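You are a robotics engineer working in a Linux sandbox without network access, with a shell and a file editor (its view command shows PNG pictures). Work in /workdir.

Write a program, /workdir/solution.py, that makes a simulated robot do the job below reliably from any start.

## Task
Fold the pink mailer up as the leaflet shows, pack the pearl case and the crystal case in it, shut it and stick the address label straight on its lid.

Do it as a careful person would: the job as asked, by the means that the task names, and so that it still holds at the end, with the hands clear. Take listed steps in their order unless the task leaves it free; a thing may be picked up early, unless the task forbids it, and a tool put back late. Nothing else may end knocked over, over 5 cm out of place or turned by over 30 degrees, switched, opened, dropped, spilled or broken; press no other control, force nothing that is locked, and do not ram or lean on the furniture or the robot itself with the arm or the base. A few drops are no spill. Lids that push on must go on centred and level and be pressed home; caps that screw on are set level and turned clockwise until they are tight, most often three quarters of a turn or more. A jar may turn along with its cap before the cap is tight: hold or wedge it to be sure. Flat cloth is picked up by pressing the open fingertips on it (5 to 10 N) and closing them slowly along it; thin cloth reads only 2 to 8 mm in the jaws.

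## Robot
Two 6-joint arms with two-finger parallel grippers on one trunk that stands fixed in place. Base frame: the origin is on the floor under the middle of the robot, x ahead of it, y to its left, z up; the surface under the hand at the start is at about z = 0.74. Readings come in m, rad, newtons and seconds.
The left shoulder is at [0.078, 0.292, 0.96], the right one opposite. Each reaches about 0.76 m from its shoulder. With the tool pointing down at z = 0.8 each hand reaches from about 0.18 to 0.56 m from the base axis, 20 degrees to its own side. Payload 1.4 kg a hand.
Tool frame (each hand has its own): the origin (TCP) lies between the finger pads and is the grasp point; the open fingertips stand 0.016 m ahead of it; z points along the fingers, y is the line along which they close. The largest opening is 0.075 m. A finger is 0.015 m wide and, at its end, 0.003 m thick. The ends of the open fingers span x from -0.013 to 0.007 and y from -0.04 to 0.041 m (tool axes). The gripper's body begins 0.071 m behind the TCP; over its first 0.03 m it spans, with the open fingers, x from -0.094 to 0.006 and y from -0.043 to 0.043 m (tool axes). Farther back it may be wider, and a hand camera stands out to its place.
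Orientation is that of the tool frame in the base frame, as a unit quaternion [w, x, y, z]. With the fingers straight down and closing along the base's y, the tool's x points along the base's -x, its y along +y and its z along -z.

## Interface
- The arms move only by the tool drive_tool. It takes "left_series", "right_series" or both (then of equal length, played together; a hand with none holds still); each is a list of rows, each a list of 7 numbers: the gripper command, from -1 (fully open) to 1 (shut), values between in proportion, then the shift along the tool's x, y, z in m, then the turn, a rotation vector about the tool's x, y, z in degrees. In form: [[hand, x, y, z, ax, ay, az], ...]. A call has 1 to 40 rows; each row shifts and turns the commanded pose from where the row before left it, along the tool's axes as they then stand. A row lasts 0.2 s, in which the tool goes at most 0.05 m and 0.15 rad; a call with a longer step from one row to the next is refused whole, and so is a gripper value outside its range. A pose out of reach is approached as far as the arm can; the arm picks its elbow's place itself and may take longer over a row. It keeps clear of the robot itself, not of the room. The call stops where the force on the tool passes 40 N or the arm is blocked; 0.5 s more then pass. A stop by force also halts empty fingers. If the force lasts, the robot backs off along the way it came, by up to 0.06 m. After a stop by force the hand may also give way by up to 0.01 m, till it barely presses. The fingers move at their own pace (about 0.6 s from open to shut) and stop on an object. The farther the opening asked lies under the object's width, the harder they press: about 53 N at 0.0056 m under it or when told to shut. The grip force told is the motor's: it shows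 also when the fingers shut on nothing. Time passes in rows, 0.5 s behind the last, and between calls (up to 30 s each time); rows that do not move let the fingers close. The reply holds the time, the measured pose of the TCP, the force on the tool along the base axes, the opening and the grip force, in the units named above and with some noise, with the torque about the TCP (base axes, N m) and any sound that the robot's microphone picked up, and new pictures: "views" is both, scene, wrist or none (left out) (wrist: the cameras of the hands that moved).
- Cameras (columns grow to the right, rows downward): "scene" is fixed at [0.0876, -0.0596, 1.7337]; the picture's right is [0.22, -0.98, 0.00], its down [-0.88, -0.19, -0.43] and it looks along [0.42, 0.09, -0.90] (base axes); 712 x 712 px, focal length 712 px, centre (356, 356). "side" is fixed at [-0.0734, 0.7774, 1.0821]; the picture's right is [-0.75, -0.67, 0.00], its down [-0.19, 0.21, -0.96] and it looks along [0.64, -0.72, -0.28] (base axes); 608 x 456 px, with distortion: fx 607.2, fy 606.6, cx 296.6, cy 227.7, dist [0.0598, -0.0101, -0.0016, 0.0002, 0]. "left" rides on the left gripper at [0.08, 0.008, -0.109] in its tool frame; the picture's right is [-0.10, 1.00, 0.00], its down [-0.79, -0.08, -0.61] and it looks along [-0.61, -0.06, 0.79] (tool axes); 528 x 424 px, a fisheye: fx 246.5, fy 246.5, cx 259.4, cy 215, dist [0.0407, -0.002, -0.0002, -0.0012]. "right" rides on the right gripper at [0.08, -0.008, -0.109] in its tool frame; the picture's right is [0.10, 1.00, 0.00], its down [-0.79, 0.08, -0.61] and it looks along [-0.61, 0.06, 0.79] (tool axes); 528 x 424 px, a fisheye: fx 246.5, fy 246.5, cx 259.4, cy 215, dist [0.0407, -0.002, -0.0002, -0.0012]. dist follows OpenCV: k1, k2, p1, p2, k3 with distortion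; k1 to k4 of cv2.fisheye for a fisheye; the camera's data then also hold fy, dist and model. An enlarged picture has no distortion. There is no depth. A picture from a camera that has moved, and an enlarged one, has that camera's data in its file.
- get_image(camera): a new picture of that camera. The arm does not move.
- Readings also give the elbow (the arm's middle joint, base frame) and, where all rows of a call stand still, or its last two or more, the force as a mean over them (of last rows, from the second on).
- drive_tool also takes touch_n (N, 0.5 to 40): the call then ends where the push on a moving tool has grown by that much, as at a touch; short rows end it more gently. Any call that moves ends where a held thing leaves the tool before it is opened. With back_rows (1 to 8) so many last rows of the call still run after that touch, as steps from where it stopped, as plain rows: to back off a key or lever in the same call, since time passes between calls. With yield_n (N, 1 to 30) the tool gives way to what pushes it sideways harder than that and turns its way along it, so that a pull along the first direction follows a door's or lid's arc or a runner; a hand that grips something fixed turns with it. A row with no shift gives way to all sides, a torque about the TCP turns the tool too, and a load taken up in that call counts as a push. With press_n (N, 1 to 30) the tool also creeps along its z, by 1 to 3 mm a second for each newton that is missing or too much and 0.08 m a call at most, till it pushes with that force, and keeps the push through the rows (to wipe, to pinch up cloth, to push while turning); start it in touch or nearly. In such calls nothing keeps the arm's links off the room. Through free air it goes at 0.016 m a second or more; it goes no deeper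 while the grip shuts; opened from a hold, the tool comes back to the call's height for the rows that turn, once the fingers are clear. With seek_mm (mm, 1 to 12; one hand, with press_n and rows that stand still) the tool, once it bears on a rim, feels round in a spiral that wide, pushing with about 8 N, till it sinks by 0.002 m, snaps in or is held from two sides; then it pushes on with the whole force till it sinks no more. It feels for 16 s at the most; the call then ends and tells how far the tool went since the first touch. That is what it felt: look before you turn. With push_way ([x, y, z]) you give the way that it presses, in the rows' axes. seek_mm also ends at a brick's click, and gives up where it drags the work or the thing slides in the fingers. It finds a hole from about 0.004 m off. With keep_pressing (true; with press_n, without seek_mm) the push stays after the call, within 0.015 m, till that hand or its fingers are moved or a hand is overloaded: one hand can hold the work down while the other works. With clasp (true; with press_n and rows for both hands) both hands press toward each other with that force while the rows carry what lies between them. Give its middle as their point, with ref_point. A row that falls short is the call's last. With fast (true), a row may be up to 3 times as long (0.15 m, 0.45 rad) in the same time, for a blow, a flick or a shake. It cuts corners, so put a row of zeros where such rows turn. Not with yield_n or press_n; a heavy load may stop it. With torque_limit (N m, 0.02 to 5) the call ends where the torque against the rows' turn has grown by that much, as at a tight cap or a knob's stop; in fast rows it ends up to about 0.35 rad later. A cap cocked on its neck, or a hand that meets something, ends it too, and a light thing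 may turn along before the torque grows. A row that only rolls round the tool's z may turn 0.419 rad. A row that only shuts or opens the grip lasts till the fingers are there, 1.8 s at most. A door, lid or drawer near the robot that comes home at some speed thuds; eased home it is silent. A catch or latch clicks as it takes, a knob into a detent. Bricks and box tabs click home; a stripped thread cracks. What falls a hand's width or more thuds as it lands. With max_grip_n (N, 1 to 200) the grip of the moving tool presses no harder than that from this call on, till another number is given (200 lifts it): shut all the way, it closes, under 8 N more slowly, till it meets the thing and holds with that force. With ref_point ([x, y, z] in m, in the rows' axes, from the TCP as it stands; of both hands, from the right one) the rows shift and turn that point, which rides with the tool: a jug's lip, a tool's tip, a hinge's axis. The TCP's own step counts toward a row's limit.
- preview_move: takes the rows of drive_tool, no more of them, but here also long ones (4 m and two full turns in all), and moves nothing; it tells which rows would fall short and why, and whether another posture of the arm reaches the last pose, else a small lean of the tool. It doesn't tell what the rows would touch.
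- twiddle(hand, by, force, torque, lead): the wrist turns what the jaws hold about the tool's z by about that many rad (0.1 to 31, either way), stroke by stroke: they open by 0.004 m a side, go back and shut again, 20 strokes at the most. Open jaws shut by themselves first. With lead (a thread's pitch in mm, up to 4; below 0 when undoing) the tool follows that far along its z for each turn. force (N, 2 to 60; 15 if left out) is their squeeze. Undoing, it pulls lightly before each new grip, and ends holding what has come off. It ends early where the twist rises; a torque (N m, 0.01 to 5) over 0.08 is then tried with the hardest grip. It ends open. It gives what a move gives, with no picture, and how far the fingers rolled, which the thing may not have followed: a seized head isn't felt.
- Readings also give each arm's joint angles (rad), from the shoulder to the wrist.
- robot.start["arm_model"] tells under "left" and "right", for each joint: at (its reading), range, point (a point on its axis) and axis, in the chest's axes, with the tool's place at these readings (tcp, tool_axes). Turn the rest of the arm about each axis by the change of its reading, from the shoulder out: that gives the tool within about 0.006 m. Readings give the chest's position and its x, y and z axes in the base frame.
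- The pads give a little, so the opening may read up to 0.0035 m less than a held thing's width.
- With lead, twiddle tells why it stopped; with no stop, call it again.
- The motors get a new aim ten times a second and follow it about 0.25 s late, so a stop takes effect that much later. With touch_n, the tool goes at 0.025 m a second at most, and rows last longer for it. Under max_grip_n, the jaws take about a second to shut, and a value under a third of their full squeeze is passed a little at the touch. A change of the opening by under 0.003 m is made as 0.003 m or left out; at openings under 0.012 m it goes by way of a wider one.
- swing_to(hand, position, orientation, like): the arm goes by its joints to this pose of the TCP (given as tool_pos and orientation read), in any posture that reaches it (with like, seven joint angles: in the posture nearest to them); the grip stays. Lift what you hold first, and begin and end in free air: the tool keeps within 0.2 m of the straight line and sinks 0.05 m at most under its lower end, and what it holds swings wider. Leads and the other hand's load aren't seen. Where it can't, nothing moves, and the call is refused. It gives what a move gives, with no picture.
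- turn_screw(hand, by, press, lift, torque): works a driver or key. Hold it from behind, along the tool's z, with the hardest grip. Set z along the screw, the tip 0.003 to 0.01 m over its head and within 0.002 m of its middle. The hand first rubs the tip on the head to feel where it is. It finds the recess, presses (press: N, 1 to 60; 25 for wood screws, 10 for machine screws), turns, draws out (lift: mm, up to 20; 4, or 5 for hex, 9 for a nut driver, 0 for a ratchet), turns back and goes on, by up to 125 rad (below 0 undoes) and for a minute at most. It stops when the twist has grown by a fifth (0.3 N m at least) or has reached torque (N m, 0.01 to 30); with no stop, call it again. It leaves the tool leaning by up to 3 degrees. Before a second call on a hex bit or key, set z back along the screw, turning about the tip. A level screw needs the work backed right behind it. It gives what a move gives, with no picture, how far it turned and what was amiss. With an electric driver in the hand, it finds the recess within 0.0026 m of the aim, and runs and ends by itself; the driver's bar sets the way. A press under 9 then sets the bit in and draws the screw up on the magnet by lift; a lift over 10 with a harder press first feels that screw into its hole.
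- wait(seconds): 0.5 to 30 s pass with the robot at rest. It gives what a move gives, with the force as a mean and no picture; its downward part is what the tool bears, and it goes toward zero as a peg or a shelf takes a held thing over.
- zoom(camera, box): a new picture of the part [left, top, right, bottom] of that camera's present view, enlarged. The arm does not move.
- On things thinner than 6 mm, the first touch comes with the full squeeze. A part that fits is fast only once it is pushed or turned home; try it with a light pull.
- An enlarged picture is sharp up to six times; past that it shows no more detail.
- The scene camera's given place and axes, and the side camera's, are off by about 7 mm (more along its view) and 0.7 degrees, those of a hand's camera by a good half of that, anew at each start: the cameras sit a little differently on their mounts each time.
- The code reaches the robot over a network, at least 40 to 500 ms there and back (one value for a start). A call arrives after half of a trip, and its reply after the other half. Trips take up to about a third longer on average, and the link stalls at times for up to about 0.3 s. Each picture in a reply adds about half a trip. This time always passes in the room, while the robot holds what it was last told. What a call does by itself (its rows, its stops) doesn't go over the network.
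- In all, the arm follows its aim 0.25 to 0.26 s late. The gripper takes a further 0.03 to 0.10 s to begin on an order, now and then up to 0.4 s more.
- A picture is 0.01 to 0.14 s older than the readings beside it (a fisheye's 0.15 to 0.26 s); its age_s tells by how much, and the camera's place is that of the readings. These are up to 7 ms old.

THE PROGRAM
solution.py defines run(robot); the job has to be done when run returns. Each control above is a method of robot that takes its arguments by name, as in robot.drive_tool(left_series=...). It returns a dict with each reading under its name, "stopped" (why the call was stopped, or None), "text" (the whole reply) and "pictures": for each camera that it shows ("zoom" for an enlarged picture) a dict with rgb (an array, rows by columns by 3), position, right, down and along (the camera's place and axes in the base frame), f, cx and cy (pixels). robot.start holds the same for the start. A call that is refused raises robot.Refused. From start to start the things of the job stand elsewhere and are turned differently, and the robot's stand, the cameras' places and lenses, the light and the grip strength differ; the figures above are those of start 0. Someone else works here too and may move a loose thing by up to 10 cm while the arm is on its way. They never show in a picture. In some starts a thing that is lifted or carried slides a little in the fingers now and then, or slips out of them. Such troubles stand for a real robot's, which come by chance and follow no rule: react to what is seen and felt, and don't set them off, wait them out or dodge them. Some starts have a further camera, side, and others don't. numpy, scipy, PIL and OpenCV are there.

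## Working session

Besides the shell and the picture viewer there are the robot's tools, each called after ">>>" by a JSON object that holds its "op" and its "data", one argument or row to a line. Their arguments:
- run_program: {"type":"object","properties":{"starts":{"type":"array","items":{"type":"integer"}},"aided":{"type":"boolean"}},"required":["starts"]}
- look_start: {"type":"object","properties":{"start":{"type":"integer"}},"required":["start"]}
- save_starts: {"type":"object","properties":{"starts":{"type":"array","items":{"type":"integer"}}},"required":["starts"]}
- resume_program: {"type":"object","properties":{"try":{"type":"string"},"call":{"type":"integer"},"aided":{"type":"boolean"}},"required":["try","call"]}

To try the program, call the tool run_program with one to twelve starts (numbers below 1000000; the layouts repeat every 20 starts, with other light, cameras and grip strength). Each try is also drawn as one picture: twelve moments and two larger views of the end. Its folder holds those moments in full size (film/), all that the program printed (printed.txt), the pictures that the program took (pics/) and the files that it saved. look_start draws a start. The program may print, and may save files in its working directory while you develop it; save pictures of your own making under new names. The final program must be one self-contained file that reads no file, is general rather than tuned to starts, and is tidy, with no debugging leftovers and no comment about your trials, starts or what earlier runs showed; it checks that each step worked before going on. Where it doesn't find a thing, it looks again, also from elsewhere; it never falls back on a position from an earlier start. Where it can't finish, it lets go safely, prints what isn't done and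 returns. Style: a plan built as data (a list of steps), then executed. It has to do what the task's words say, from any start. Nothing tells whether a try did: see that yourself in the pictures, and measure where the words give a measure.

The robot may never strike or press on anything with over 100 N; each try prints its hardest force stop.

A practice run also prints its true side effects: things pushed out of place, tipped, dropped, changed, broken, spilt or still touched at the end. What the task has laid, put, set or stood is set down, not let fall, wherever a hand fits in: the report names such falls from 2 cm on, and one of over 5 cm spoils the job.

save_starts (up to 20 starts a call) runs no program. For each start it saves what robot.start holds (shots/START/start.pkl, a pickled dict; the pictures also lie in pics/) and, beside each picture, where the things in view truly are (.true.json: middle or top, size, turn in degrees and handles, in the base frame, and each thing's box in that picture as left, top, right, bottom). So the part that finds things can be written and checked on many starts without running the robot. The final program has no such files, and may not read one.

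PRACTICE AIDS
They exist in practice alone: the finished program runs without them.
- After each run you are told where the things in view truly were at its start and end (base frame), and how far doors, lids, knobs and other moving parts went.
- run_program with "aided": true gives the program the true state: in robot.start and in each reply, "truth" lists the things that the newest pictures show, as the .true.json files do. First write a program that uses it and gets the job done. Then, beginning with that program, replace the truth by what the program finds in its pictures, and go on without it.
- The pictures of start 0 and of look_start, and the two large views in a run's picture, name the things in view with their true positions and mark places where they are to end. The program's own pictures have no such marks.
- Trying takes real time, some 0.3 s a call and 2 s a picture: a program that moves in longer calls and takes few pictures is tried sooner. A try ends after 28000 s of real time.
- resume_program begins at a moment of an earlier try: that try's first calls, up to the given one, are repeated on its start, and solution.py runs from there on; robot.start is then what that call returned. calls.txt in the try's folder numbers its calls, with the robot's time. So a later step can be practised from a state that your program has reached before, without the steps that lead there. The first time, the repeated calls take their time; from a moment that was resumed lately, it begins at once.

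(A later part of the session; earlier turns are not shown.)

```bash
cd /workdir/dev && cat m_moves.py
```

```text
# ---------------------------------------------------------------- moves, as data in a thing's own frame

Move = namedtuple('Move', 'verb hand aims options')
NONE = np.zeros(3)


def aim(point, axes, gap=0.0, finger=NONE, force=NONE, rows=1):
    """An aim given in mm. With `finger`, the point is for the fingertip on that side; `force` is what it pushes with."""
    offset = axes[:, 1] * np.sign(axes[:, 1] @ finger) * gap / 2000
    return Aim(np.asarray(point) / 1000 - offset, axes, gap / 1000, push(force, offset), rows)


def pointing(body, tilt=0.0, lean=0.0):
    """A stance in the mailer's frame; its directions are counted from the mailer's y, toward its left."""
    return stance(body + 90, tilt, lean + 90)


def approach(hand, goal, by='mailer'):
    """Through free air, round whatever is in the way; from there the hand's camera checks where this thing is."""
    return Move('approach', hand, [goal], {'by': by})


def go(hand, *aims, **options):
    """Straight from aim to aim."""
    return Move('go', hand, aims, options)


def leave(hand, *aims, **options):
    """Like go; then the hand is free and returns to its lookout."""
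    return Move('leave', hand, aims, options)


def spare(hand, *aims):
    """Aims that are not gone to, but for which there has to be room."""
    return Move('spare', hand, aims, {})


def held(hand, name, width):
    """The fingers should now have a thing of this width (mm) between them."""
    return Move('held', hand, (), {'name': name, 'width': width / 1000})


def bearing(hand):
    """The hand should now bear on something where it was aimed."""
    return Move('bearing', hand, (), {})


def keep(hand):
    """This hand's hold on the card is to outlast the step and any trouble."""
    return Move('keep', hand, (), {})


def expect(fact, otherwise):
    return Move('expect', None, (), {'fact': fact, 'otherwise': otherwise})


def hold(seconds=7):
    """A crease takes its set while it is held."""
    return Move('hold', None, (), {'seconds': seconds})


def look(**bent):
    """Find the mailer anew; the keywords tell which creases should have changed, and to what."""
    return Move('look', None, (), {'bent': {name.replace('_', ' '): angle for name, angle in bent.items()}})


def crease(name, along):
    """A point of a flat flap's crease, the way the flap runs from there, and its length."""
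    _, start, way, outline = PANELS[name]
    out = np.array([*way, 0.0])
    point = np.array([*start, 1.6]) + np.abs(np.cross(out, UP)) * along
    return point, out, ((np.array(outline) - start) @ way).max()


def if_small(deviation, most):
    """A felt deviation, or none if it is too large to be one, as when the moves are only rehearsed."""
    return deviation * (abs(deviation) < most)


def rest_angle(held):
    """Where a crease springs back to after it was held at this angle."""
    return 0.65 * (held - 12)


# ---------------------------------------------------------------- folding the tray

def flip(job, hand, name, along, body, most):
    """Lift a flat flap: one fingertip bears on the card inside the crease, the other on the flap's edge, and the hand rolls."""
    hinge, out, length = crease(name, along)
    press, squeezed = 16, 0.03

    def axes(angle):
        return turn(np.cross(out, UP), angle) @ pointing(body)

    def heel(height, force=0, rows=1):
        return aim(hinge + out * (length + 2.5) + (height - 1.6) * UP, axes(-2), length + 16.5, out, rows=rows)._replace(push=push(-force * UP))

    def toe(angle, force, opened=0, height=0, rows=1):
        span = inset * np.cos(np.radians(angle)) + np.sqrt(length ** 2 - (inset * np.sin(np.radians(angle))) ** 2) - angle / 30
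        one = aim(spot + height * UP, axes(angle), span + opened, -out, -force * UP, rows)
        return one if opened else one._replace(gap=squeezed)

    inset, spot = 10, hinge - 14 * out
    yield spare(hand, toe(most + 2, 0, 1))
    yield approach(hand, heel(60))
    yield go(hand, heel(4), rest=2, settle=True)
    yield go(hand, heel(0, rows=2), heel(0, press), rest=1)
    yield go(hand, Aim(gap=squeezed), rest=6, max_grip_n=9)
    inset += if_small(1000 * job.rig.gap(hand) - length - inset, 18)
    spot = hinge + out * (if_small((1000 * job.fingertip(hand) - hinge) @ out - (length - inset) / 2, 9) - inset)
    yield go(hand, *[toe(a, np.interp(a, [12, 28], [press, 12])) for a in (-1.5, 0, *np.linspace(2, most, most // 3))], rest=1)
    yield hold(5)
    yield go(hand, toe(most / 2, 0.6 * press), swing=0.08)
    yield leave(hand, toe(most / 2, 0, 10, 3, 3), toe(most / 2, 0, 10, 60), max_grip_n=200)


def sweep(job, hand, name, along, body, lean, gap, last, pin_at, pin_axes, force):
    """Get under a lifted flap and lay it over while the other hand pins the base: with the shut fingers, or with one finger's pad."""
    hinge, out, length = crease(name, along)
    axes, steep, thick = turn(np.cross(out, UP), -lean) @ pointing(body), (90 if gap else 101) - lean, 0.8 if gap else 2.5
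    first, rest, helper = np.clip(job.angles[name], 6, 90), rest_angle(last), OTHER[hand]

    def way(angle):
        return out * np.cos(np.radians(angle)) + UP * np.sin(np.radians(angle))

    def at(angle, off=0, force=0, height=0, rows=1):
        edge, face = hinge - PIVOT * UP + length * way(angle), max(angle, steep)
        depth = np.interp(angle, [35, 70], [min(length * way(first)[2] - gap / 25, 12), 12])
        return aim(edge - depth * way(face) - (thick + off) * way(face + 90) + height * UP, axes, gap, out, force * way(face + 90), rows)

    def pin(height, force=0, rows=1):
        return aim((*pin_at, height), pin_axes, force=-force * UP, rows=rows)

    yield approach(hand, at(first, 6, 0, 50))
    yield approach(helper, pin(85))
    yield go(helper, pin(6), pin(1.6, rows=2), pin(1.6, 14), rest=1)
    yield go(hand, at(first, 6), rest=1)
    yield go(hand, at(first, 0, force, rows=3), *[at(a, 0, force) for a in (*np.arange(first + 5, last, 5), last)], rest=2)
    yield hold()
    yield go(hand, *[at(a, 2) for a in np.linspace(last, rest - 5, 7)], at(rest - 5, 8), at(rest - 5, 10, 0, 55), rest=1)
    yield leave(helper, pin(1.6), pin(90))
    yield leave(hand)


def front_grip(hand, gap, height=0, force=0, rows=1):
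    """An aim on the raised front wall, near this hand's end of it."""
    side = SIDE[hand]
    point = on_panel('front', (side * 42, -76.6 - height, PIVOT), {'front': 90})
    return aim(point, pointing(side * 90, 32, -side * 90), gap, force=-force * UP, rows=rows)


def take_front(hand):
    yield approach(hand, front_grip(hand, 32, 55))
    yield go(hand, front_grip(hand, 32), rest=1)
    yield go(hand, front_grip(hand, 0), rest=2, max_grip_n=30)
    yield go(hand, front_grip(hand, 0, force=4))


def steady_front(job):
    """Have the left hand hold the front wall, for the lid's weight tips the blank while the back wall is half up."""
    if job.kept != 'left':
        yield from take_front('left')
        yield keep('left')
        yield look()


def release_front(hand):
    yield leave(hand, Aim(push=FREE), Aim(gap=0.024, rows=3), front_grip(hand, 24, 70))


def round_corner(hand, corner, inward, angle, off=0, force=0, rise=0, rows=1):
    """An aim that leads a flap round its upright crease at `corner` with one finger, the other one behind its wall."""
    side, c, s = SIDE[hand], np.cos(np.radians(angle)), np.sin(np.radians(angle))
    normal = -side * s * X + c * inward
    point = corner + side * (30 * c + 6) * X + (30 * s - 4 * np.clip(3 * c, 0, 1)) * inward + rise * UP - (1 + off) * normal
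    gap = min(60, (point - corner) @ inward + 1.3 + np.interp(angle, [90, 135], [14, 0])) if angle > 60 else 45
    return aim(point, pointing(side * 90, 38, -side * 90), gap, inward, force * normal, rows)


def fold_front_ear(job, hand):
    def at(*how, **more):
        return round_corner(hand, np.array([SIDE[hand] * 89.4, -54, 23]), Y, *how, **more)

    yield from take_front(OTHER[hand])
    yield approach(hand, at(0, 18, rise=55))
    yield go(hand, at(0, 18), rest=1)
    yield go(hand, *[at(a, 0, np.interp(a, [0, 110, 135], [0.4, 1, 0])) for a in range(0, 136, 9)], rest=1)
    yield go(hand, at(150, rows=2), at(163, rows=2)._replace(gap=0.012), rest=2)
    yield hold()
    yield go(hand, *[at(a, 1, rows=2) for a in (150, 130, 110, 95)], at(92, 6), at(92, 6, rise=50), rest=1)
    yield from release_front(OTHER[hand])
    yield leave(hand)


def ear_grip(wall, lean, gap, force=0, height=0, out=0, rows=1):
    """An aim on the right back ear, by which the right hand turns the back wall; `out` swings the ear outward."""
    point = on_panel('right back ear', (110.4, 78, PIVOT), {'back': wall, 'right back ear': 90 - out})
    return aim(point + height * UP, turn(UP, out) @ pointing(0, lean, 180), gap, force=-force * UP, rows=rows)


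def turn_back(first, last):
    yield approach('right', ear_grip(first, -8, 26, height=50))
    yield go('right', ear_grip(first, -8, 26), rest=1, settle=True)
    yield go('right', ear_grip(first, -8, 0), rest=3, max_grip_n=200)
    yield go('right', *[ear_grip(a, a - first - 8, 0, 3) for a in np.linspace(first, last, 13)], rest=2)


def lift_back(job):
    """The first part of the back wall's way, which is more than the wrist can turn at once."""
    first = job.angles['back']
    yield from steady_front(job)
    yield from turn_back(first, 66)
    yield hold()
    yield go('right', *[ear_grip(a, a - first - 8, 0, 1) for a in np.linspace(66, 35, 5)], rest=1)
    yield leave('right', ear_grip(35, 27 - first, 20, rows=3), ear_grip(35, 27 - first, 20, height=60))


def roll_side(job, hand):
    """Raise a side wall, roll its inner wall over the ears and press the tabs home."""
    side = SIDE[hand]

    def under(outer, top, inner, along, off):
        angles = np.radians(np.cumsum([outer, top, inner]))
        ways = np.c_[np.cos(angles), np.sin(angles)]
        return (92, PIVOT) + np.array([54.6, 5.8, along]) @ ways + off * ways[2, ::-1] * (1, -1)

    def rolling(point, tilt, gap):
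        axes = turn(Y, side * tilt) @ pointing(0, np.interp(tilt, [45, 62], [32, 20]), 180)
        return aim((side * point[0], 0, point[1]), axes, gap, -side * X)

    def pressing(spin, lean, tilt, gap, x, y, z, force=0):
        return aim((side * x + slid, y, z), turn(Y, side * tilt) @ pointing(side * spin, lean, 180), gap, side * X + Y, -force * UP)

    def roll(*stations, rest=1, **options):
        return go(hand, *[rolling(*s) for s in stations], step=0.007, swing=0.07, rest=rest, **options)

    def press(*stations, rest=1):
        return go(hand, *[pressing(*s) for s in stations], step=0.005, swing=0.06, rest=rest)

    yield approach(hand, rolling((212, 70), 45, 0))
    yield roll(((210, 7), 45, 0))
    yield roll(((196, 8), 45, 0), ((192, 22), 45, 0), ((185, 36), 45, 0), (under(22, 11, 31, 40, 2), 45, 20),
               (under(37, 17, 36, 38, 2), 45, 50), (under(55, 30, 40, 36, 1), 45, 50), ((76, 77), 45, 52))
    yield roll(((66, 62), 45, 44))
    yield roll(((64, 46), 36, 38), ((64, 38), 28, 34))
    yield roll(((70, 30), 14, 24))
    yield roll(((78, 28), 4, 15))
    yield roll(((85, 26), 0, 7), rest=3, max_grip_n=12)
    yield hold()
    slid = if_small(1000 * job.fingertip(hand)[0] - side * 88, 9)
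    yield press((0, 32, 0, 14, 92.8, 0, 26), (0, 32, 0, 14, 92.8, 0, 42))
    yield press((20, 32, 3, 20, 95, 6, 46), (40, 30, 8, 30, 96, 14, 51))
    yield press((55, 28, 14, 40, 94.5, 23, 55), (70, 28, 22, 48, 93, 31, 57))
    for spin in (84, 87, 82, 90):   # the far fingertip climbs the wall's top, the near one swings the tabs out over their slots
        yield press((79, 28, 30, 50, 91, 37, 58.5, 0.5), (84, 28, 30, 50, 86, 38, 59.5, 1), (84, 28, 30, 50, 86, 38, 59.5, 4))
        yield press((80, 27, 14, 54, 87.5, 39, 59, 4), (78, 27, 3, 58, 88, 39, 59, 4), rest=2)
        yield press((spin - 4, 27, -4, 58, 88, 39, 59, 4), (spin, 27, -7, 58, 88, 39, 59, 4), rest=2)
        for force in (10, 15, 20):
            yield press((spin, 27, -7, 58, 88, 39, 58, force), rest=2)
            if latched(job, hand):
                yield press((spin, 27, -7, 58, 88, 39, 59, 2), (77, 27, -4, 58, 87, 39, 58))
                return (yield leave(hand, pressing(74, 27, 0, 58, 85, 36, 100), step=0.005))
        yield press((spin, 27, -7, 58, 88, 39, 59, 4), (80, 27, 14, 54, 87.5, 39, 59, 4))
    yield leave(hand, pressing(80, 27, 14, 54, 85, 36, 100), step=0.005)
    yield look(**{f'{hand} outer': 51, f'{hand} top': 40, f'{hand} inner': 72})
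    yield expect(latched(job, hand), f'the {hand} wall has not clicked home')


def latched(job, hand):
    """Whether a side wall's two tabs have been heard to click home."""
    return job.rig.clicks >= 2 + 2 * HANDS.index(hand)


def lock_left(job):
    """Stand the back wall up and keep it there till the left side wall has caught its ear."""
    if job.kept == 'right':
        lean = np.degrees(np.arccos(-job.busy['right'].axes[2, 2]))
    else:
        first = np.clip(job.angles['back'], 25, 83)
        lean = 83 - first
        yield from steady_front(job)
        yield from turn_back(first, 91)
        yield go('right', ear_grip(91, lean, 0, 6))
        yield keep('right')
        yield from release_front('left')
    yield go('right', ear_grip(91, lean, 0, 6, out=14), ear_grip(91, lean, 0, 6, out=27), rest=1)
    yield look(back=91, right_back_ear=63)
    if not latched(job, 'left'):
        yield from roll_side(job, 'left')
    yield go('right', *[ear_grip(91, lean, 0, 3, out=a) for a in (18, 9, 0, -8)], rest=1)
    last = ear_grip(91, lean, 16, out=-8, rows=3)
    yield leave('right', last, Aim(last.tip - 0.02 * last.axes[:, 2] + 0.065 * UP))


def lock_right(job):
    def pin(height, force=0, rows=1):
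        return aim((-74.7, 0, 58.1 + height), turn(Y, -62) @ pointing(-90), 40, force=-force * UP, rows=rows)

    def ears(x, height):
        return aim((x, 0, height), pointing(90, 38, -90), 44)

    yield approach('left', pin(35))
    yield go('left', pin(4), pin(-2, rows=2), pin(0, 10), rest=1)
    yield bearing('left')
    if job.angles['right outer'] < 20:      # an ear that stands out would stop the wall
        yield approach('right', ears(116, 70))
        yield go('right', ears(116, 22), ears(100, 22), ears(86, 22), rest=2)
        yield leave('right', ears(108, 22), ears(116, 70))
    yield from roll_side(job, 'right')
    yield leave('left', pin(0), pin(80))


# ---------------------------------------------------------------- folding the lid and shutting it

def fold_wing(job, hand, tight=23):
    side, helper = SIDE[hand], OTHER[hand]
    axes = pointing(-side * 90, 38, side * 90)

    def lid(gap, back, rows=1):
        return aim(np.array([-side * 45, 53.4, 128]) - back * axes[:, 2], axes, gap, rows=rows)

    def at(*how, **more):
        return round_corner(hand, np.array([side * 82.4, 53.4, 122]), -Y, *how, **more)

    yield approach(helper, lid(36, 105))
    yield go(helper, lid(36, 0), rest=1, settle=True)
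    yield go(helper, lid(0, 0), rest=2, max_grip_n=30)
    yield approach(hand, at(0, 10, rise=50))
    yield go(hand, at(0, 10), rest=1)
    yield go(hand, *[at(a, 0, np.interp(a, [0, 110, 135], [0.3, 1.5, 0])) for a in range(0, 136, 9)], rest=1)
    yield go(hand, aim((side * 40, 54.2, 122), at(0).axes, tight, Y, rows=4), rest=2)
    yield hold()
    yield leave(hand, *[at(a, 1, rows=2) for a in (135, 120, 105, 92, 82)], at(78, 6), at(78, 6, rise=45))
    yield leave(helper, lid(30, 0, 3), lid(30, 105))


def on_ridge(height, force=0, rows=1):
    """An aim for the left hand's upper fingertip on the locked left wall, where it pins the tray."""
    return aim((-88.5 - 0.7 * max(height - 5, 0), 0, 57 + height), turn(Y, -35) @ pointing(0), 12, X, -force * UP, rows)


def pin_ridge():
    yield approach('left', on_ridge(43))
    yield go('left', on_ridge(5), rest=1, settle=True)
    yield go('left', on_ridge(-3.5, rows=3), on_ridge(-2, 5, 2), on_ridge(0, 18), rest=1)
    yield bearing('left')


def unpin_ridge():
    yield leave('left', on_ridge(0), on_ridge(63))


def fold_tuck(job):
    """Pinch the tuck flap down to its crease and turn it while the lid leans back."""
    def at(lid, tuck, gap, along=9, aside=0, rows=1):
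        point = on_panel('tuck', (25 + aside, 207.3 + along, PIVOT), {'back': 89.4, 'lid': lid, 'tuck': tuck})
        return aim(point, turn(X, lid + tuck) @ pointing(90, 20, -90), gap, rows=rows)

    lid, tuck = job.angles['lid'], job.angles['tuck']
    yield from pin_ridge()
    yield approach('right', at(lid, tuck, 36, 20, 95))
    yield go('right', at(lid, tuck, 36, 20), at(lid, tuck, 36), rest=1, settle=True)
    yield go('right', at(lid, tuck, 0), rest=2, max_grip_n=40)
    yield go('right', *[at(*stage) for stage in np.linspace((lid, tuck, 0, 9), (-30, 106, 0, 5), 18)], rest=1)
    yield hold()
    yield leave('right', *[at(*stage) for stage in np.linspace((-30, 106, 0, 5), (-9, 58, 0, 5), 6)],
                at(-9, 58, 24, 5, rows=3), at(-9, 58, 24, 40, 20), at(-9, 58, 24, 45, 100))
    yield from unpin_ridge()


def shut(job):
    """Bring the lid down with the far fingertip while the near one curls the tuck flap in behind the front wall."""
    def on(panel, along, lid, tuck=0):
        return on_panel(panel, (25, PANELS[panel][1][1] + along, 0), {'back': 91, 'lid': lid, 'tuck': tuck})

    def spanning(lid, along, near, force=NONE, rows=1):
        far = on('lid', along, lid)
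        span = far - near
        load = 110 * np.radians(0.5 * lid + 10) * (lid > 0) / along * turn(X, lid) @ -Y
        axes = turn(X, np.degrees(np.arctan2(span[2], span[1]))) @ pointing(90, 10, -90)
        return aim((far + near) / 2 + UP, axes, min(np.linalg.norm(span), 75), rows=rows)._replace(
            push=push(load, span / 2000) + push(force, -span / 2000))

    def both(lid, tuck, along, out):
        return spanning(lid, along, on('tuck', out, lid, tuck), 87 * np.radians(max(tuck - 62, 0)) / out * turn(X, lid + tuck) @ -Y)

    def one(lid, along, lean=0, gap=75, rows=1):
        return spanning(lid, along, on('lid', along, lid) - gap * (turn(X, lean) @ Y), rows=rows)

    def slowly(*aims, step=0.004):
        return go('right', *aims, step=step, rest=2)

    begin, end = one(min(job.angles['lid'], 0) - 8, 85), one(90, 80)
    yield from pin_ridge()
    yield approach('right', begin._replace(tip=begin.tip + (0.11, 0, 0.035)))
    yield slowly(begin._replace(tip=begin.tip + 0.035 * UP), begin, step=0.03)
    yield slowly(*[one(a, np.interp(a, [-15, 45], [80, 72]), np.interp(a, [0, 45], [0, -18])) for a in range(-15, 46, 5)], step=0.01)
    yield slowly(one(45, 72, -18, 54, 3), both(45, 62, 70, 35), step=0.006)
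    yield slowly(*[both(*stage) for stage in np.linspace((45, 62, 70, 35), (47, 120, 67, 33), 11)[1:]], step=0.006)
    yield slowly(both(60, 117, 67, 31))
    yield slowly(both(66, 115, 67, 30))
    yield slowly(both(75, 112, 67, 28))
    yield slowly(one(76, 68, 25, 36), one(76, 68, 8, 36))
    yield slowly(one(77, 70, 5, 50), one(78, 76, 3, 72))
    yield slowly(one(85, 80), end)
    for force in (3, 6):
        yield slowly(end._replace(push=push(-force * UP, 0.0375 * Y)))
    yield leave('right', end._replace(push=FREE), Aim(end.tip + 0.07 * UP), step=0.01)
    yield from unpin_ridge()
```

```bash
cd /workdir/dev && cat n_cases.py; sed -n 1,330p p_job.py
```

```text
# ---------------------------------------------------------------- the cases

Grip = namedtuple('Grip', 'hand body lean width')
PACKING_LEAN = 35
CARRY = 85      # height at which a case passes over the tray's walls, mm


def grips(name, leans, across_length=False):
    """Ways to hold a case by two sides, with the hand leaning along them."""
    length, width, _ = np.array(CASES[name]) * 1000
    bodies = {0: width, 180: width} | ({90: length, -90: length} if across_length and length < 60 else {})
    return [Grip(hand, body, lean, size) for lean in leans for hand in HANDS for body, size in bodies.items()]


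def on_case(grip, height, opened=None, force=0, rows=1):
    gap = 0 if opened is None else min(grip.width + opened, 75)
    return aim((0, 0, 5 + height), stance(grip.body, grip.lean, grip.body + 180), gap, force=-force * UP, rows=rows)


def take(name, grip, floor=0):
    yield approach(grip.hand, on_case(grip, floor + 70, 22), name)
    yield go(grip.hand, on_case(grip, floor + 18, 22), rest=1, settle=True)
    yield go(grip.hand, on_case(grip, floor, 22), rest=2)
    yield go(grip.hand, on_case(grip, floor), rest=3, max_grip_n=45)
    yield held(grip.hand, name, grip.width)
    yield go(grip.hand, on_case(grip, floor + 20), on_case(grip, CARRY), step=0.02)


def put(name, grip, floor=0):
    yield approach(grip.hand, on_case(grip, CARRY), 'mailer' if floor else None)
    yield go(grip.hand, on_case(grip, floor + 10), step=0.015, rest=1, settle=True)
    yield held(grip.hand, name, grip.width)
    yield go(grip.hand, on_case(grip, floor, rows=2), on_case(grip, floor, force=2), rest=2)
    yield leave(grip.hand, on_case(grip, floor), on_case(grip, floor, 9, rows=4), on_case(grip, floor + 20, 9), on_case(grip, 95, 9), step=0.02)


# ---------------------------------------------------------------- the label

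Pinch = namedtuple('Pinch', 'hand side tilt roll')      # the side that the gripper's body is on, and how the hand leans
PINCHES = [Pinch(hand, side, tilt, roll) for roll in (0, 20, 40, 60) for tilt in (35, 28, 22) for side in (1, -1) for hand in HANDS]
LID_TOP = 54.5
LABEL_AT = (20, 2.5)    # where the leaflet shows the label's middle on the lid, mm


def pinching(pinch, tilt):
    """The hand's axes with the label running out of the fingers along y and downward."""
    return pointing(pinch.side * 90, tilt, 180) @ turn(Y, pinch.roll)


def on_feeder(pinch, along, height, gap=0, rows=1):
    """An aim for the lower fingertip, from the label's overhanging end."""
    return aim((0, along - 500 * LABEL[1], 1000 * FEEDER[2] + height), pinching(pinch, pinch.tilt), gap, -Y, rows=rows)


def peel(pinch):
    """Scoop up the end that overhangs the feeder, and draw the label off."""
    def at(*how):
        return on_feeder(pinch, *how)

    def scooping(*stages, **options):
        return go(pinch.hand, *[at(8 + 7 * t, -12 + 14 * t, 30 * (1 - t), 2) for t in stages], step=0.005, rest=2, **options)

    yield approach(pinch.hand, at(-25, 30, 30), 'label')
    yield go(pinch.hand, at(-8, -12, 30), rest=1, settle=True)
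    yield go(pinch.hand, at(7.5, -12, 30), step=0.005, rest=2)
    yield scooping(0.15, 0.3, 0.45, 0.6)
    yield scooping(0.8, 1, max_grip_n=30)
    yield held(pinch.hand, 'label', 0)
    yield go(pinch.hand, at(19, 15), at(28, 35), at(35, 60), at(35, 90), step=0.005, rest=1)


def put_back(pinch):
    stages = [(35, 90), (35, 60), (28, 35), (19, 15), (15, 2), (15, 2, 10, 3), (0, 0, 10), (-8, 30, 10)]
    yield approach(pinch.hand, on_feeder(pinch, *stages[0]), None)
    yield leave(pinch.hand, *[on_feeder(pinch, *stage) for stage in stages], step=0.005)


def stick(pinch):
    """Lay the label down from its far end on, hold it there with the other hand and slip the fingers out."""
    hand, helper, reach = pinch.hand, OTHER[pinch.hand], 59.5

    def at(angle, gap=0, back=0, height=0, rows=1):
        end = np.array([LABEL_AT[0], LABEL_AT[1] + 33, LID_TOP])
        return aim(end + turn(X, -angle) @ (-reach * Y) - back * Y + height * UP, pinching(pinch, 50), gap, -Y, rows=rows)

    def pin(height, force=0, rows=1):
        axes = pointing(SIDE[helper] * 90, 30, -SIDE[helper] * 90)
        return aim((LABEL_AT[0], LABEL_AT[1] + 14, LID_TOP + height), axes, force=-force * UP, rows=rows)

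    yield approach(hand, at(43, height=45))
    yield go(hand, at(43, height=8), rest=1, settle=True)
    yield go(hand, at(40), step=0.005, rest=2)
    yield go(hand, *[at(a) for a in np.linspace(40, 5, 8)], step=0.005, rest=2)
    yield approach(helper, pin(60))
    yield go(helper, pin(6), rest=1)
    yield go(helper, pin(0), pin(0, 5), step=0.005, rest=2)
    yield go(hand, at(5, 10, rows=3), at(5, 10, 12, 1), at(5, 10, 30, 1), step=0.005, rest=1)
    yield leave(hand, at(5, 10, 45, 10), at(5, 10, 45, 60), step=0.01)
    yield leave(helper, pin(0), pin(60))


def smooth(hand, middle):
    """Press the label on all along."""
    def at(along, height, force=0, rows=1):
        return aim((middle[0], middle[1] + along, LID_TOP + height), pointing(0), 36, force=-force * UP, rows=rows)

    yield approach(hand, at(30, 60))
    for along in (30, 15, 0, -15, -30):
        yield go(hand, at(along, 8), at(along, 0), at(along, 0, 6, 2), Aim(rows=2), at(along, 0), at(along, 8), step=0.01)
    yield leave(hand, at(-30, 60))


# ---------------------------------------------------------------- carrying moves out

TRAY_FLOOR = (0.16, 0.1, 0.02)     # where a case is clear of the wings and the tuck flap
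APART = 0.02        # the two wrists have to keep this far apart, m
AMPLE = 0.014       # more room than this is no better, m
STATIONS = np.array([(x, y, yaw) for x in np.arange(0.27, 0.45, 0.01) for y in np.arange(-0.14, 0.15, 0.02)
                     for yaw in range(-138, -47, 6)])
SPOTS = np.array([(x, y, 0) for x in np.arange(0.25, 0.66, 0.025) for y in np.arange(-0.55, 0.56, 0.025)])
AROUND = np.mgrid[-0.27:0.271:0.005, -0.27:0.271:0.005].reshape(2, -1).T
BEARINGS = [(0, 0, 0), (60, 0, 0), (-70, 0, 0), (0, 20, 180), (0, 15, 90), (-70, 15, 0)]    # body, tilt and lean of a left hand that slides things
FOLLOWING = 0.62    # the share of the fingertips' way that a thing under them follows
POSTS = [(0.35, 0.25, 0), (0.30, 0.42, 70), (0.42, 0.19, 0), (0.30, 0.17, -50)]    # where the left hand looks round from: x, y, body
DETOURS = list(product((0, -0.07, -0.15, 0.06), (0, 0.08, 0.16), (0, 0.05, 0.11)))


def rehearse(moves, before=()):
    """The poses that moves lead each hand through, and those that the two hands have at once: [{hand: (tips, axes, gaps)}]."""
    def unlike(a, b):
        return np.linalg.norm(a.tip - b.tip) + 0.1 * np.linalg.norm(a.axes - b.axes) + abs(a.gap - b.gap)

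    now, kept = dict(before), {}
    for verb, hand, aims, _ in moves:
        for i, one in enumerate(aims, 1):
            now[hand] = completed(one, now.get(hand, one))
            for hands, least in (((hand,), 0.002 if i == len(aims) else 0.01), (HANDS, 0.025)):
                if now.keys() >= set(hands) and all(sum(unlike(now[h], old[h]) for h in hands) > least for old in kept.setdefault(hands, [])):
                    kept[hands].append(dict(now))
        if verb in ('leave', 'spare'):
            now.pop(hand, None)
    return [{h: [np.array([old[h][i] for old in frames]) for i in range(3)] for h in hands} for hands, frames in kept.items()]


def differing(a, b):
    """About how far (m) the mailer's rim moves between two poses."""
    return np.linalg.norm((a - b)[..., :2], axis=-1) + 0.002 * np.abs(wrap((a - b)[..., 2]))


def moved(one, pose):
    """An aim of a thing's own frame in the base frame."""
    origin, axes = placed(pose)
    changes = {'tip': lambda v: origin + axes @ v, 'axes': lambda v: axes @ v, 'push': lambda v: np.r_[axes @ v[:3], axes @ v[3:]]}
    return one._replace(**{key: change(getattr(one, key)) for key, change in changes.items() if getattr(one, key) is not None})


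class Job:
    """What is known about the things, and the means to move among them."""

    def __init__(self, robot):
        self.rig = Rig(robot)
        self.poses = {}
        self.angles = dict.fromkeys(list(PANELS)[1:], 0.0)
        self.packed = set()
        self.room = None
        self.busy = {}      # the hands that touch something, with their last aims in that thing's frame
        self.kept = None    # the one of them that must not let go
        self.carried = {}   # what each hand carries
        self.pinch = None
        self.working = []   # the creases that the present step bends

    def fingertip(self, hand):
        """Where a hand is in the mailer's frame."""
        origin, axes = placed(self.poses['mailer'])
        return axes.T @ (self.rig.where(hand)[0] - origin)

    def blocks(self, but=None):
        """The cases that lie on the table."""
        return {name: Block(self.poses[name], size) for name, size in CASES.items()
                if name not in (but, *self.packed, *self.carried.values())}

    def state(self):
        return np.r_[self.poses['mailer'], [self.angles[name] for name in CREASES]]

    def card(self):
        return cKDTree(in_room(self.poses['mailer'], card_points(self.angles)))

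    def lookout(self, hand):
        return Aim(np.array([0.36 - SIGN[hand] * 0.04, np.clip(self.poses['mailer'][1], -0.1, 0.1) + SIGN[hand] * 0.25, 0.93]),
                   stance(0, 6, 180), 0.0 if hand in self.carried else OPENING)

    def leeway(self, hand, tips, axes, gaps, blocks=(), card=None):
        """By how much (m) each of these poses of a hand is within reach and clear of everything."""
        arm = self.rig.arms[hand]
        postures = arm.read_at(tips, axes)
        balls = hull(tips, axes, gaps)
        clear = np.fmin(self.room.clearance(balls), from_blocks(BEAM[:1], hull(*arm.pose(postures), gaps))) - 0.005
        clear = np.minimum(clear, from_blocks(blocks, balls))
        if card:
            clear = np.minimum(clear, card.query(balls, distance_upper_bound=0.08)[0])
        ends = balls[..., FINGERTIPS, :]
        footing = np.where(ends[..., 2] < TABLE + 0.008, on_map(self.room.top, ends) - 0.006, 1.0)
        barred = [np.linalg.norm(tips - bad.tip, axis=-1) + 0.06 * np.linalg.norm(axes - bad.axes, axis=(-2, -1)) - 0.02 for bad in self.rig.barred[hand]]
        return np.min([(clear - BALLS).min(-1), footing.min(-1), 0.25 * (arm.margin(postures) - 0.04), *barred], 0)

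    def slack(self, rehearsal, poses, blocks=(), card=None):
        """The least leeway of rehearsed moves, for each pose of the thing that they are meant for."""
        least = np.full(len(poses), 1.0)
        for part in sorted(rehearsal, key=len):
            hopeful = least > -0.01
            turns = placed(poses[hopeful])[1][:, None]
            there = {hand: (in_room(poses[hopeful], tips), turns @ axes, gaps) for hand, (tips, axes, gaps) in part.items()}
            room = AMPLE + 4 * (apart(self.rig.arms, there) - APART) if len(part) == 2 else self.leeway(*part, *next(iter(there.values())), blocks, card)
            least[hopeful] = np.minimum(least[hopeful], room.min(1, initial=1.0))
        return least

    def perform(self, moves, thing='mailer'):
        for verb, hand, aims, options in (move for move in moves if move.verb != 'spare'):
            for one in aims:
                self.busy[hand] = completed(one, self.busy.get(hand, one))
            arguments = [hand, [moved(one, self.poses[thing]) for one in aims]] if hand else []
            getattr(self, verb)(*arguments, **options)

    def swing(self, hand, goal, rest=0):
        """Take the freest of many ways to the goal."""
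        rig, card, blocks, other = self.rig, self.card(), self.blocks().values(), self.rig.aim[OTHER[hand]]
        rig.correct(hand, -rig.arms[hand].shift)
        tips, axes = rig.arms[hand].arc(rig.aim[hand][:2], goal[:2], 0.04)
        if np.isnan(tips).any():
            rig.bar(hand, goal)
        bump = np.sin(np.linspace(0, np.pi, len(tips) + 1)[1:, None])
        ways = np.array([tips + np.minimum(steep * bump, 1) * detour * [1, SIGN[hand], 1] for steep in (2, 1) for detour in DETOURS])
        turns = np.broadcast_to(axes, ways.shape + (3,))
        room = np.minimum(self.leeway(hand, ways, turns, goal.gap, blocks, card),
                          apart(rig.arms, {hand: (ways, turns, goal.gap), OTHER[hand]: other[:3]}) - APART)
        if hand in self.carried:
            room = np.minimum(room, card.query(ways, distance_upper_bound=0.08)[0] - 0.04)
        strain = np.clip(0.02 - rig.arms[hand].margin(rig.arms[hand].read_at(ways, turns)), 0, None)
        best = np.argmin((np.clip(AMPLE - room, 0, None) ** 2 + 10 * strain).sum(1) + 2e-4 * np.abs(ways - tips).max(1).sum(1))
        log_way(hand, room[best], best)
        way = [Aim(tip, turned, goal.gap, FREE) for tip, turned in zip(ways[best], axes)]
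        rig.travel({hand: way[(len(way) - 1) % 2::2]}, rest=rest, carrying=hand in self.carried)

    def withdraw(self, hand):
        if hand not in self.busy and np.linalg.norm(self.rig.aim[hand].tip - self.lookout(hand).tip) > 0.05:
            self.swing(hand, self.lookout(hand), rest=2)

    def approach(self, hand, aims, by):
        self.withdraw(OTHER[hand])
        self.swing(hand, aims[0], rest=2)
        if by:
            self.glance(hand, by)

    def play(self, ways, **options):
        stop = self.rig.play(ways, carrying=bool(self.carried.keys() & ways.keys()), **options)
        if stop:
            raise Trouble(f'a hand was stopped: {stop}')

    def go(self, hand, aims, settle=False, **options):
        self.play({hand: aims}, **options)
        if settle:
            self.rig.settle(hand)

    def leave(self, hand, aims, **options):
        self.carried.pop(hand, None)
        if aims:
            self.go(hand, aims, **options)
        self.busy.pop(hand, None)
        self.kept = None if self.kept == hand else self.kept
        self.swing(hand, self.lookout(hand), rest=2)

    def expect(self, fact, otherwise):
        if not fact:
            raise Trouble(otherwise)

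    def bearing(self, hand, _):
        self.expect(np.linalg.norm(self.rig.where(hand)[0] - self.rig.aim[hand].tip) < 0.014, f'the {hand} hand has missed its hold')

    def keep(self, hand, _):
        self.expect(self.holds(hand, CARD), 'the card is not in the fingers')
        self.kept = hand

    def hold(self, seconds):
        self.rig.call('wait', seconds=seconds)

    def holds(self, hand, width):
        return -np.interp(width, [0.002, 0.04], [0.001, 0.007]) < self.rig.gap(hand) - width < 0.003

    def held(self, hand, _, name, width):
        self.expect(self.holds(hand, width), f'the {name} is not in the fingers')
        self.carried[hand] = name

    def recover(self):
        """Let go of whatever the hands touch, but not of the label, and draw them back."""
        if self.kept and not self.holds(self.kept, CARD):
            self.kept = None
        for hand in sorted(self.busy.keys() - {self.kept}, key=self.rig.gap, reverse=True):
            now = self.rig.aim[hand]
            gap = 0.0 if self.carried.get(hand) == 'label' else min(max(self.rig.gap(hand), now.gap) + 0.012, OPENING)
            ways = now.tip + np.array([(0.045, 0.035), (0.045, 0), (0, 0.035), (0.015, 0)]) @ [UP, -now.axes[:, 2]]
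            clear = ways[np.argmax(np.minimum(self.leeway(hand, ways, np.array([now.axes] * 4), gap), 0.005))]
            self.rig.play({hand: [Aim(push=FREE), Aim(gap=gap, rows=3), Aim(clear)]}, step=0.015, max_grip_n=200 if gap else 30)
            if gap:
                self.carried.pop(hand, None)
            del self.busy[hand]
            self.withdraw(hand)

    # ------------------------------------------------------------ looking

    def glance(self, hand, name):
        """Check from close by that a thing is still in its place, and learn how far the hand is off there."""
        view, pose, tip = self.rig.see(hand), self.poses[name], self.rig.aim[hand].tip
        if name == 'mailer':
            edges, kind = card_edges([view], self.state()), OF_CARD
        elif name == 'label':
            edges, kind = label_edges([view], pose, FEEDER[2]), OF_LABEL
        else:
            edges, kind = case_edges([view], name, pose, self.state()), OF_BLOCK
        shift, share = seeming_shift(view, edges[0], kind, tip)
        log_glance(self, hand, name, view, shift, share)
        if share < 0.35 or np.linalg.norm(shift) > (0.015 if share > 0.6 else 0.008):
            raise Trouble(f'the {name} is not where it was')
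        self.rig.correct(hand, -shift)

    def close_views(self):
        """What the free hands' cameras and the fixed ones show of the mailer."""
        free = [hand for hand in HANDS if hand not in self.busy]
        for hand in free:
            self.withdraw(hand)
        points = in_room(self.poses['mailer'], card_points(self.angles, True))
        return [view for view in [self.rig.see(hand) for hand in free] + [self.rig.see(name, points, 20) for name in self.rig.fixed] if view]

    def look_round(self):
        """More and more views of the whole table, from one post after another."""
        free, views = [hand for hand in HANDS if hand not in self.busy], []
        for x, y, body in POSTS:
            posts = {hand: self.lookout(hand)._replace(tip=np.array([x, SIGN[hand] * y, 0.98]), axes=stance(SIGN[hand] * body, 10, 180)) for hand in free}
            self.rig.travel({hand: self.rig.direct(hand, post) for hand, post in posts.items()}, rest=2)
            views += [self.rig.see(name) for name in (*free, *self.rig.fixed)]
            yield views

    def look(self, bent=None):
        """Find the mailer anew; `bent` tells which creases should have changed, and to what."""
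        bent, before, pose = bent or {}, dict(self.angles), self.poses['mailer']
        raised = [name for name in CREASES if name in bent or abs(before[name]) > 4]
        self.angles.update(bent)
        for views in chain([self.close_views()], self.look_round()):
            fits = [find_card(views[-6:], pose, self.angles, bent)]
            if fits[0][2] < 0.68:
                fits += [find_card(views[-6:], start, before, raised) for start in (pose, pink_middle(views, pose, before))]
            found, angles, share = max(fits, key=lambda fit: fit[2])
            log_look(self, views[-6:], bent, found, angles, share)
            if share > 0.58:
                self.poses['mailer'], self.angles = found, angles
                return views
        raise Trouble('the mailer is not to be seen')

    def locate(self, *names, least=1):
        """Find cases or the label anew, from at least so many posts."""
        missing = set(names)
        for count, views in enumerate(self.look_round(), 1):
            for name in sorted(missing) if count >= least else ():
                pose, share = find_label(views) if name == 'label' else find_case(views, name, self.state())
                log_locate(self, views, name, pose, share)
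                if share > (0.7 if count < len(POSTS) else 0.5):
                    self.poses[name] = pose
                    missing.remove(name)
            if not missing:
                return views
        raise Trouble(f'the {missing.pop()} is not to be seen')

    # ------------------------------------------------------------ making room for a step

    def lying(self, poses, blocks=()):
        """By how much the mailer, folded as it is, would keep clear of things and on the table at these poses."""
        points = np.vstack([card_points(self.angles, True), card_points(self.angles)])
        points = in_room(poses, points[np.unique((points / 0.015).round(), axis=0, return_index=True)[1]])
        base = in_room(poses, card_points({}, True)[:4])
        clear = np.minimum(self.room.clearance(points), from_blocks(blocks, points))
        return np.minimum(clear.min(-1) - 0.002, on_map(self.room.top, base).min(-1) + 0.015)

    def rating(self, aims, poses, blocks=()):
        rating = self.lying(poses, blocks)
        fit = rating > min(-0.005, np.median(rating))
        if fit.any():
            rating[fit] = np.minimum(rating[fit], self.slack(aims, poses[fit], blocks))
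        return np.where(fit, np.minimum(rating, AMPLE), -1.0)

    def route(self, goal):
        """Poses that lead the mailer to the goal, bulging as far as it takes to pass things by."""
        start, middle = self.poses['mailer'], np.array([[0, 0.043, 0]])
        spin = wrap(goal[2] - start[2])
        ends = in_room(np.array([start, goal]), middle)[:, 0]
        t = np.linspace(0, 1, int(max(abs(spin) / 5, np.linalg.norm(ends[1] - ends[0]) / 0.012)) + 3)[:, None]
        turned = start * UP + t * spin * UP
        straight = turned + ends[0] + t * (ends[1] - ends[0]) - in_room(turned, middle)[:, 0]
        bulges = np.array([(x, y, 0) for x in np.arange(-0.08, 0.09, 0.02) for y in np.arange(-0.08, 0.09, 0.02)])
        routes = straight + np.sin(np.pi * t) * bulges[:, None]
        cost = (np.clip(0.018 - self.lying(routes), 0, None) ** 2).mean(1) + 2e-4 * np.linalg.norm(bulges, axis=1)
        return routes[cost.argmin()]

    def make_room(self, moves):
        """Shift the mailer, and any case that is in the way, till the moves can be made."""
        aims, stations = rehearse(moves, self.busy), STATIONS
        for _ in range(16):
            here, blocks = self.poses['mailer'], self.blocks()
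            if self.rating(aims, here[None], blocks.values())[0] >= 0:
                return
            poses = np.vstack([stations, here])
            far = np.abs(np.c_[poses[:, :2] - here[:2], poses[:, 1], wrap(poses[:, 2] + 90)]) @ [0.02, 0.02, 0.03, 0.0002]
            rating = self.rating(aims, poses, blocks.values())
            if not self.busy and (rating - far).max() < 0.75 * AMPLE - far.min():
                rating = np.maximum(rating, self.rating(aims, poses) - 0.25 * AMPLE)
            goal = poses[np.argmax(rating - far)]
            log('  room', here.round(3), '->', goal.round(3), f'rating {rating[np.argmax(rating - far)] * 1000:.0f}')
            if self.rating(aims, goal[None])[0] < 0:
                break
            route = self.route(goal)
            swept = np.vstack([in_room(route, card_points(self.angles)).reshape(-1, 3)] + [
                hull(in_room(goal, tips), placed(goal)[1] @ axes, gaps).reshape(-1, 3) for part in aims for tips, axes, gaps in part.values()])
            crowding = [name for name, block in blocks.items() if from_blocks([block], swept).min() < 0.012]
            if crowding and not self.busy:
                self.stow(crowding, swept)
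                self.look()
                continue
            self.shift(route)
            self.look()
            if differing(self.poses['mailer'], here) < 0.004:
                stations = stations[differing(stations, goal) > 0.025]
        raise Trouble('there is no room to work on the mailer')

    def shift(self, route):
        """Take the mailer along the route, or along its first part: by its front wall if that stands free."""
        if self.busy:
            return self.tow(route)
        reach = {hand: np.cumprod(self.slack(rehearse(take_front(hand)), route) > 0).sum() for hand in HANDS}
        hand, shut = max(reach, key=reach.get), self.angles['lid'] > 45
        if shut or self.angles['front'] < 70 or reach[hand] < 3:
            return self.drag('mailer', route, card_points(self.angles) + CARD / 2 * UP, 0.0545 if shut else CARD)
        self.perform(take_front(hand))
```

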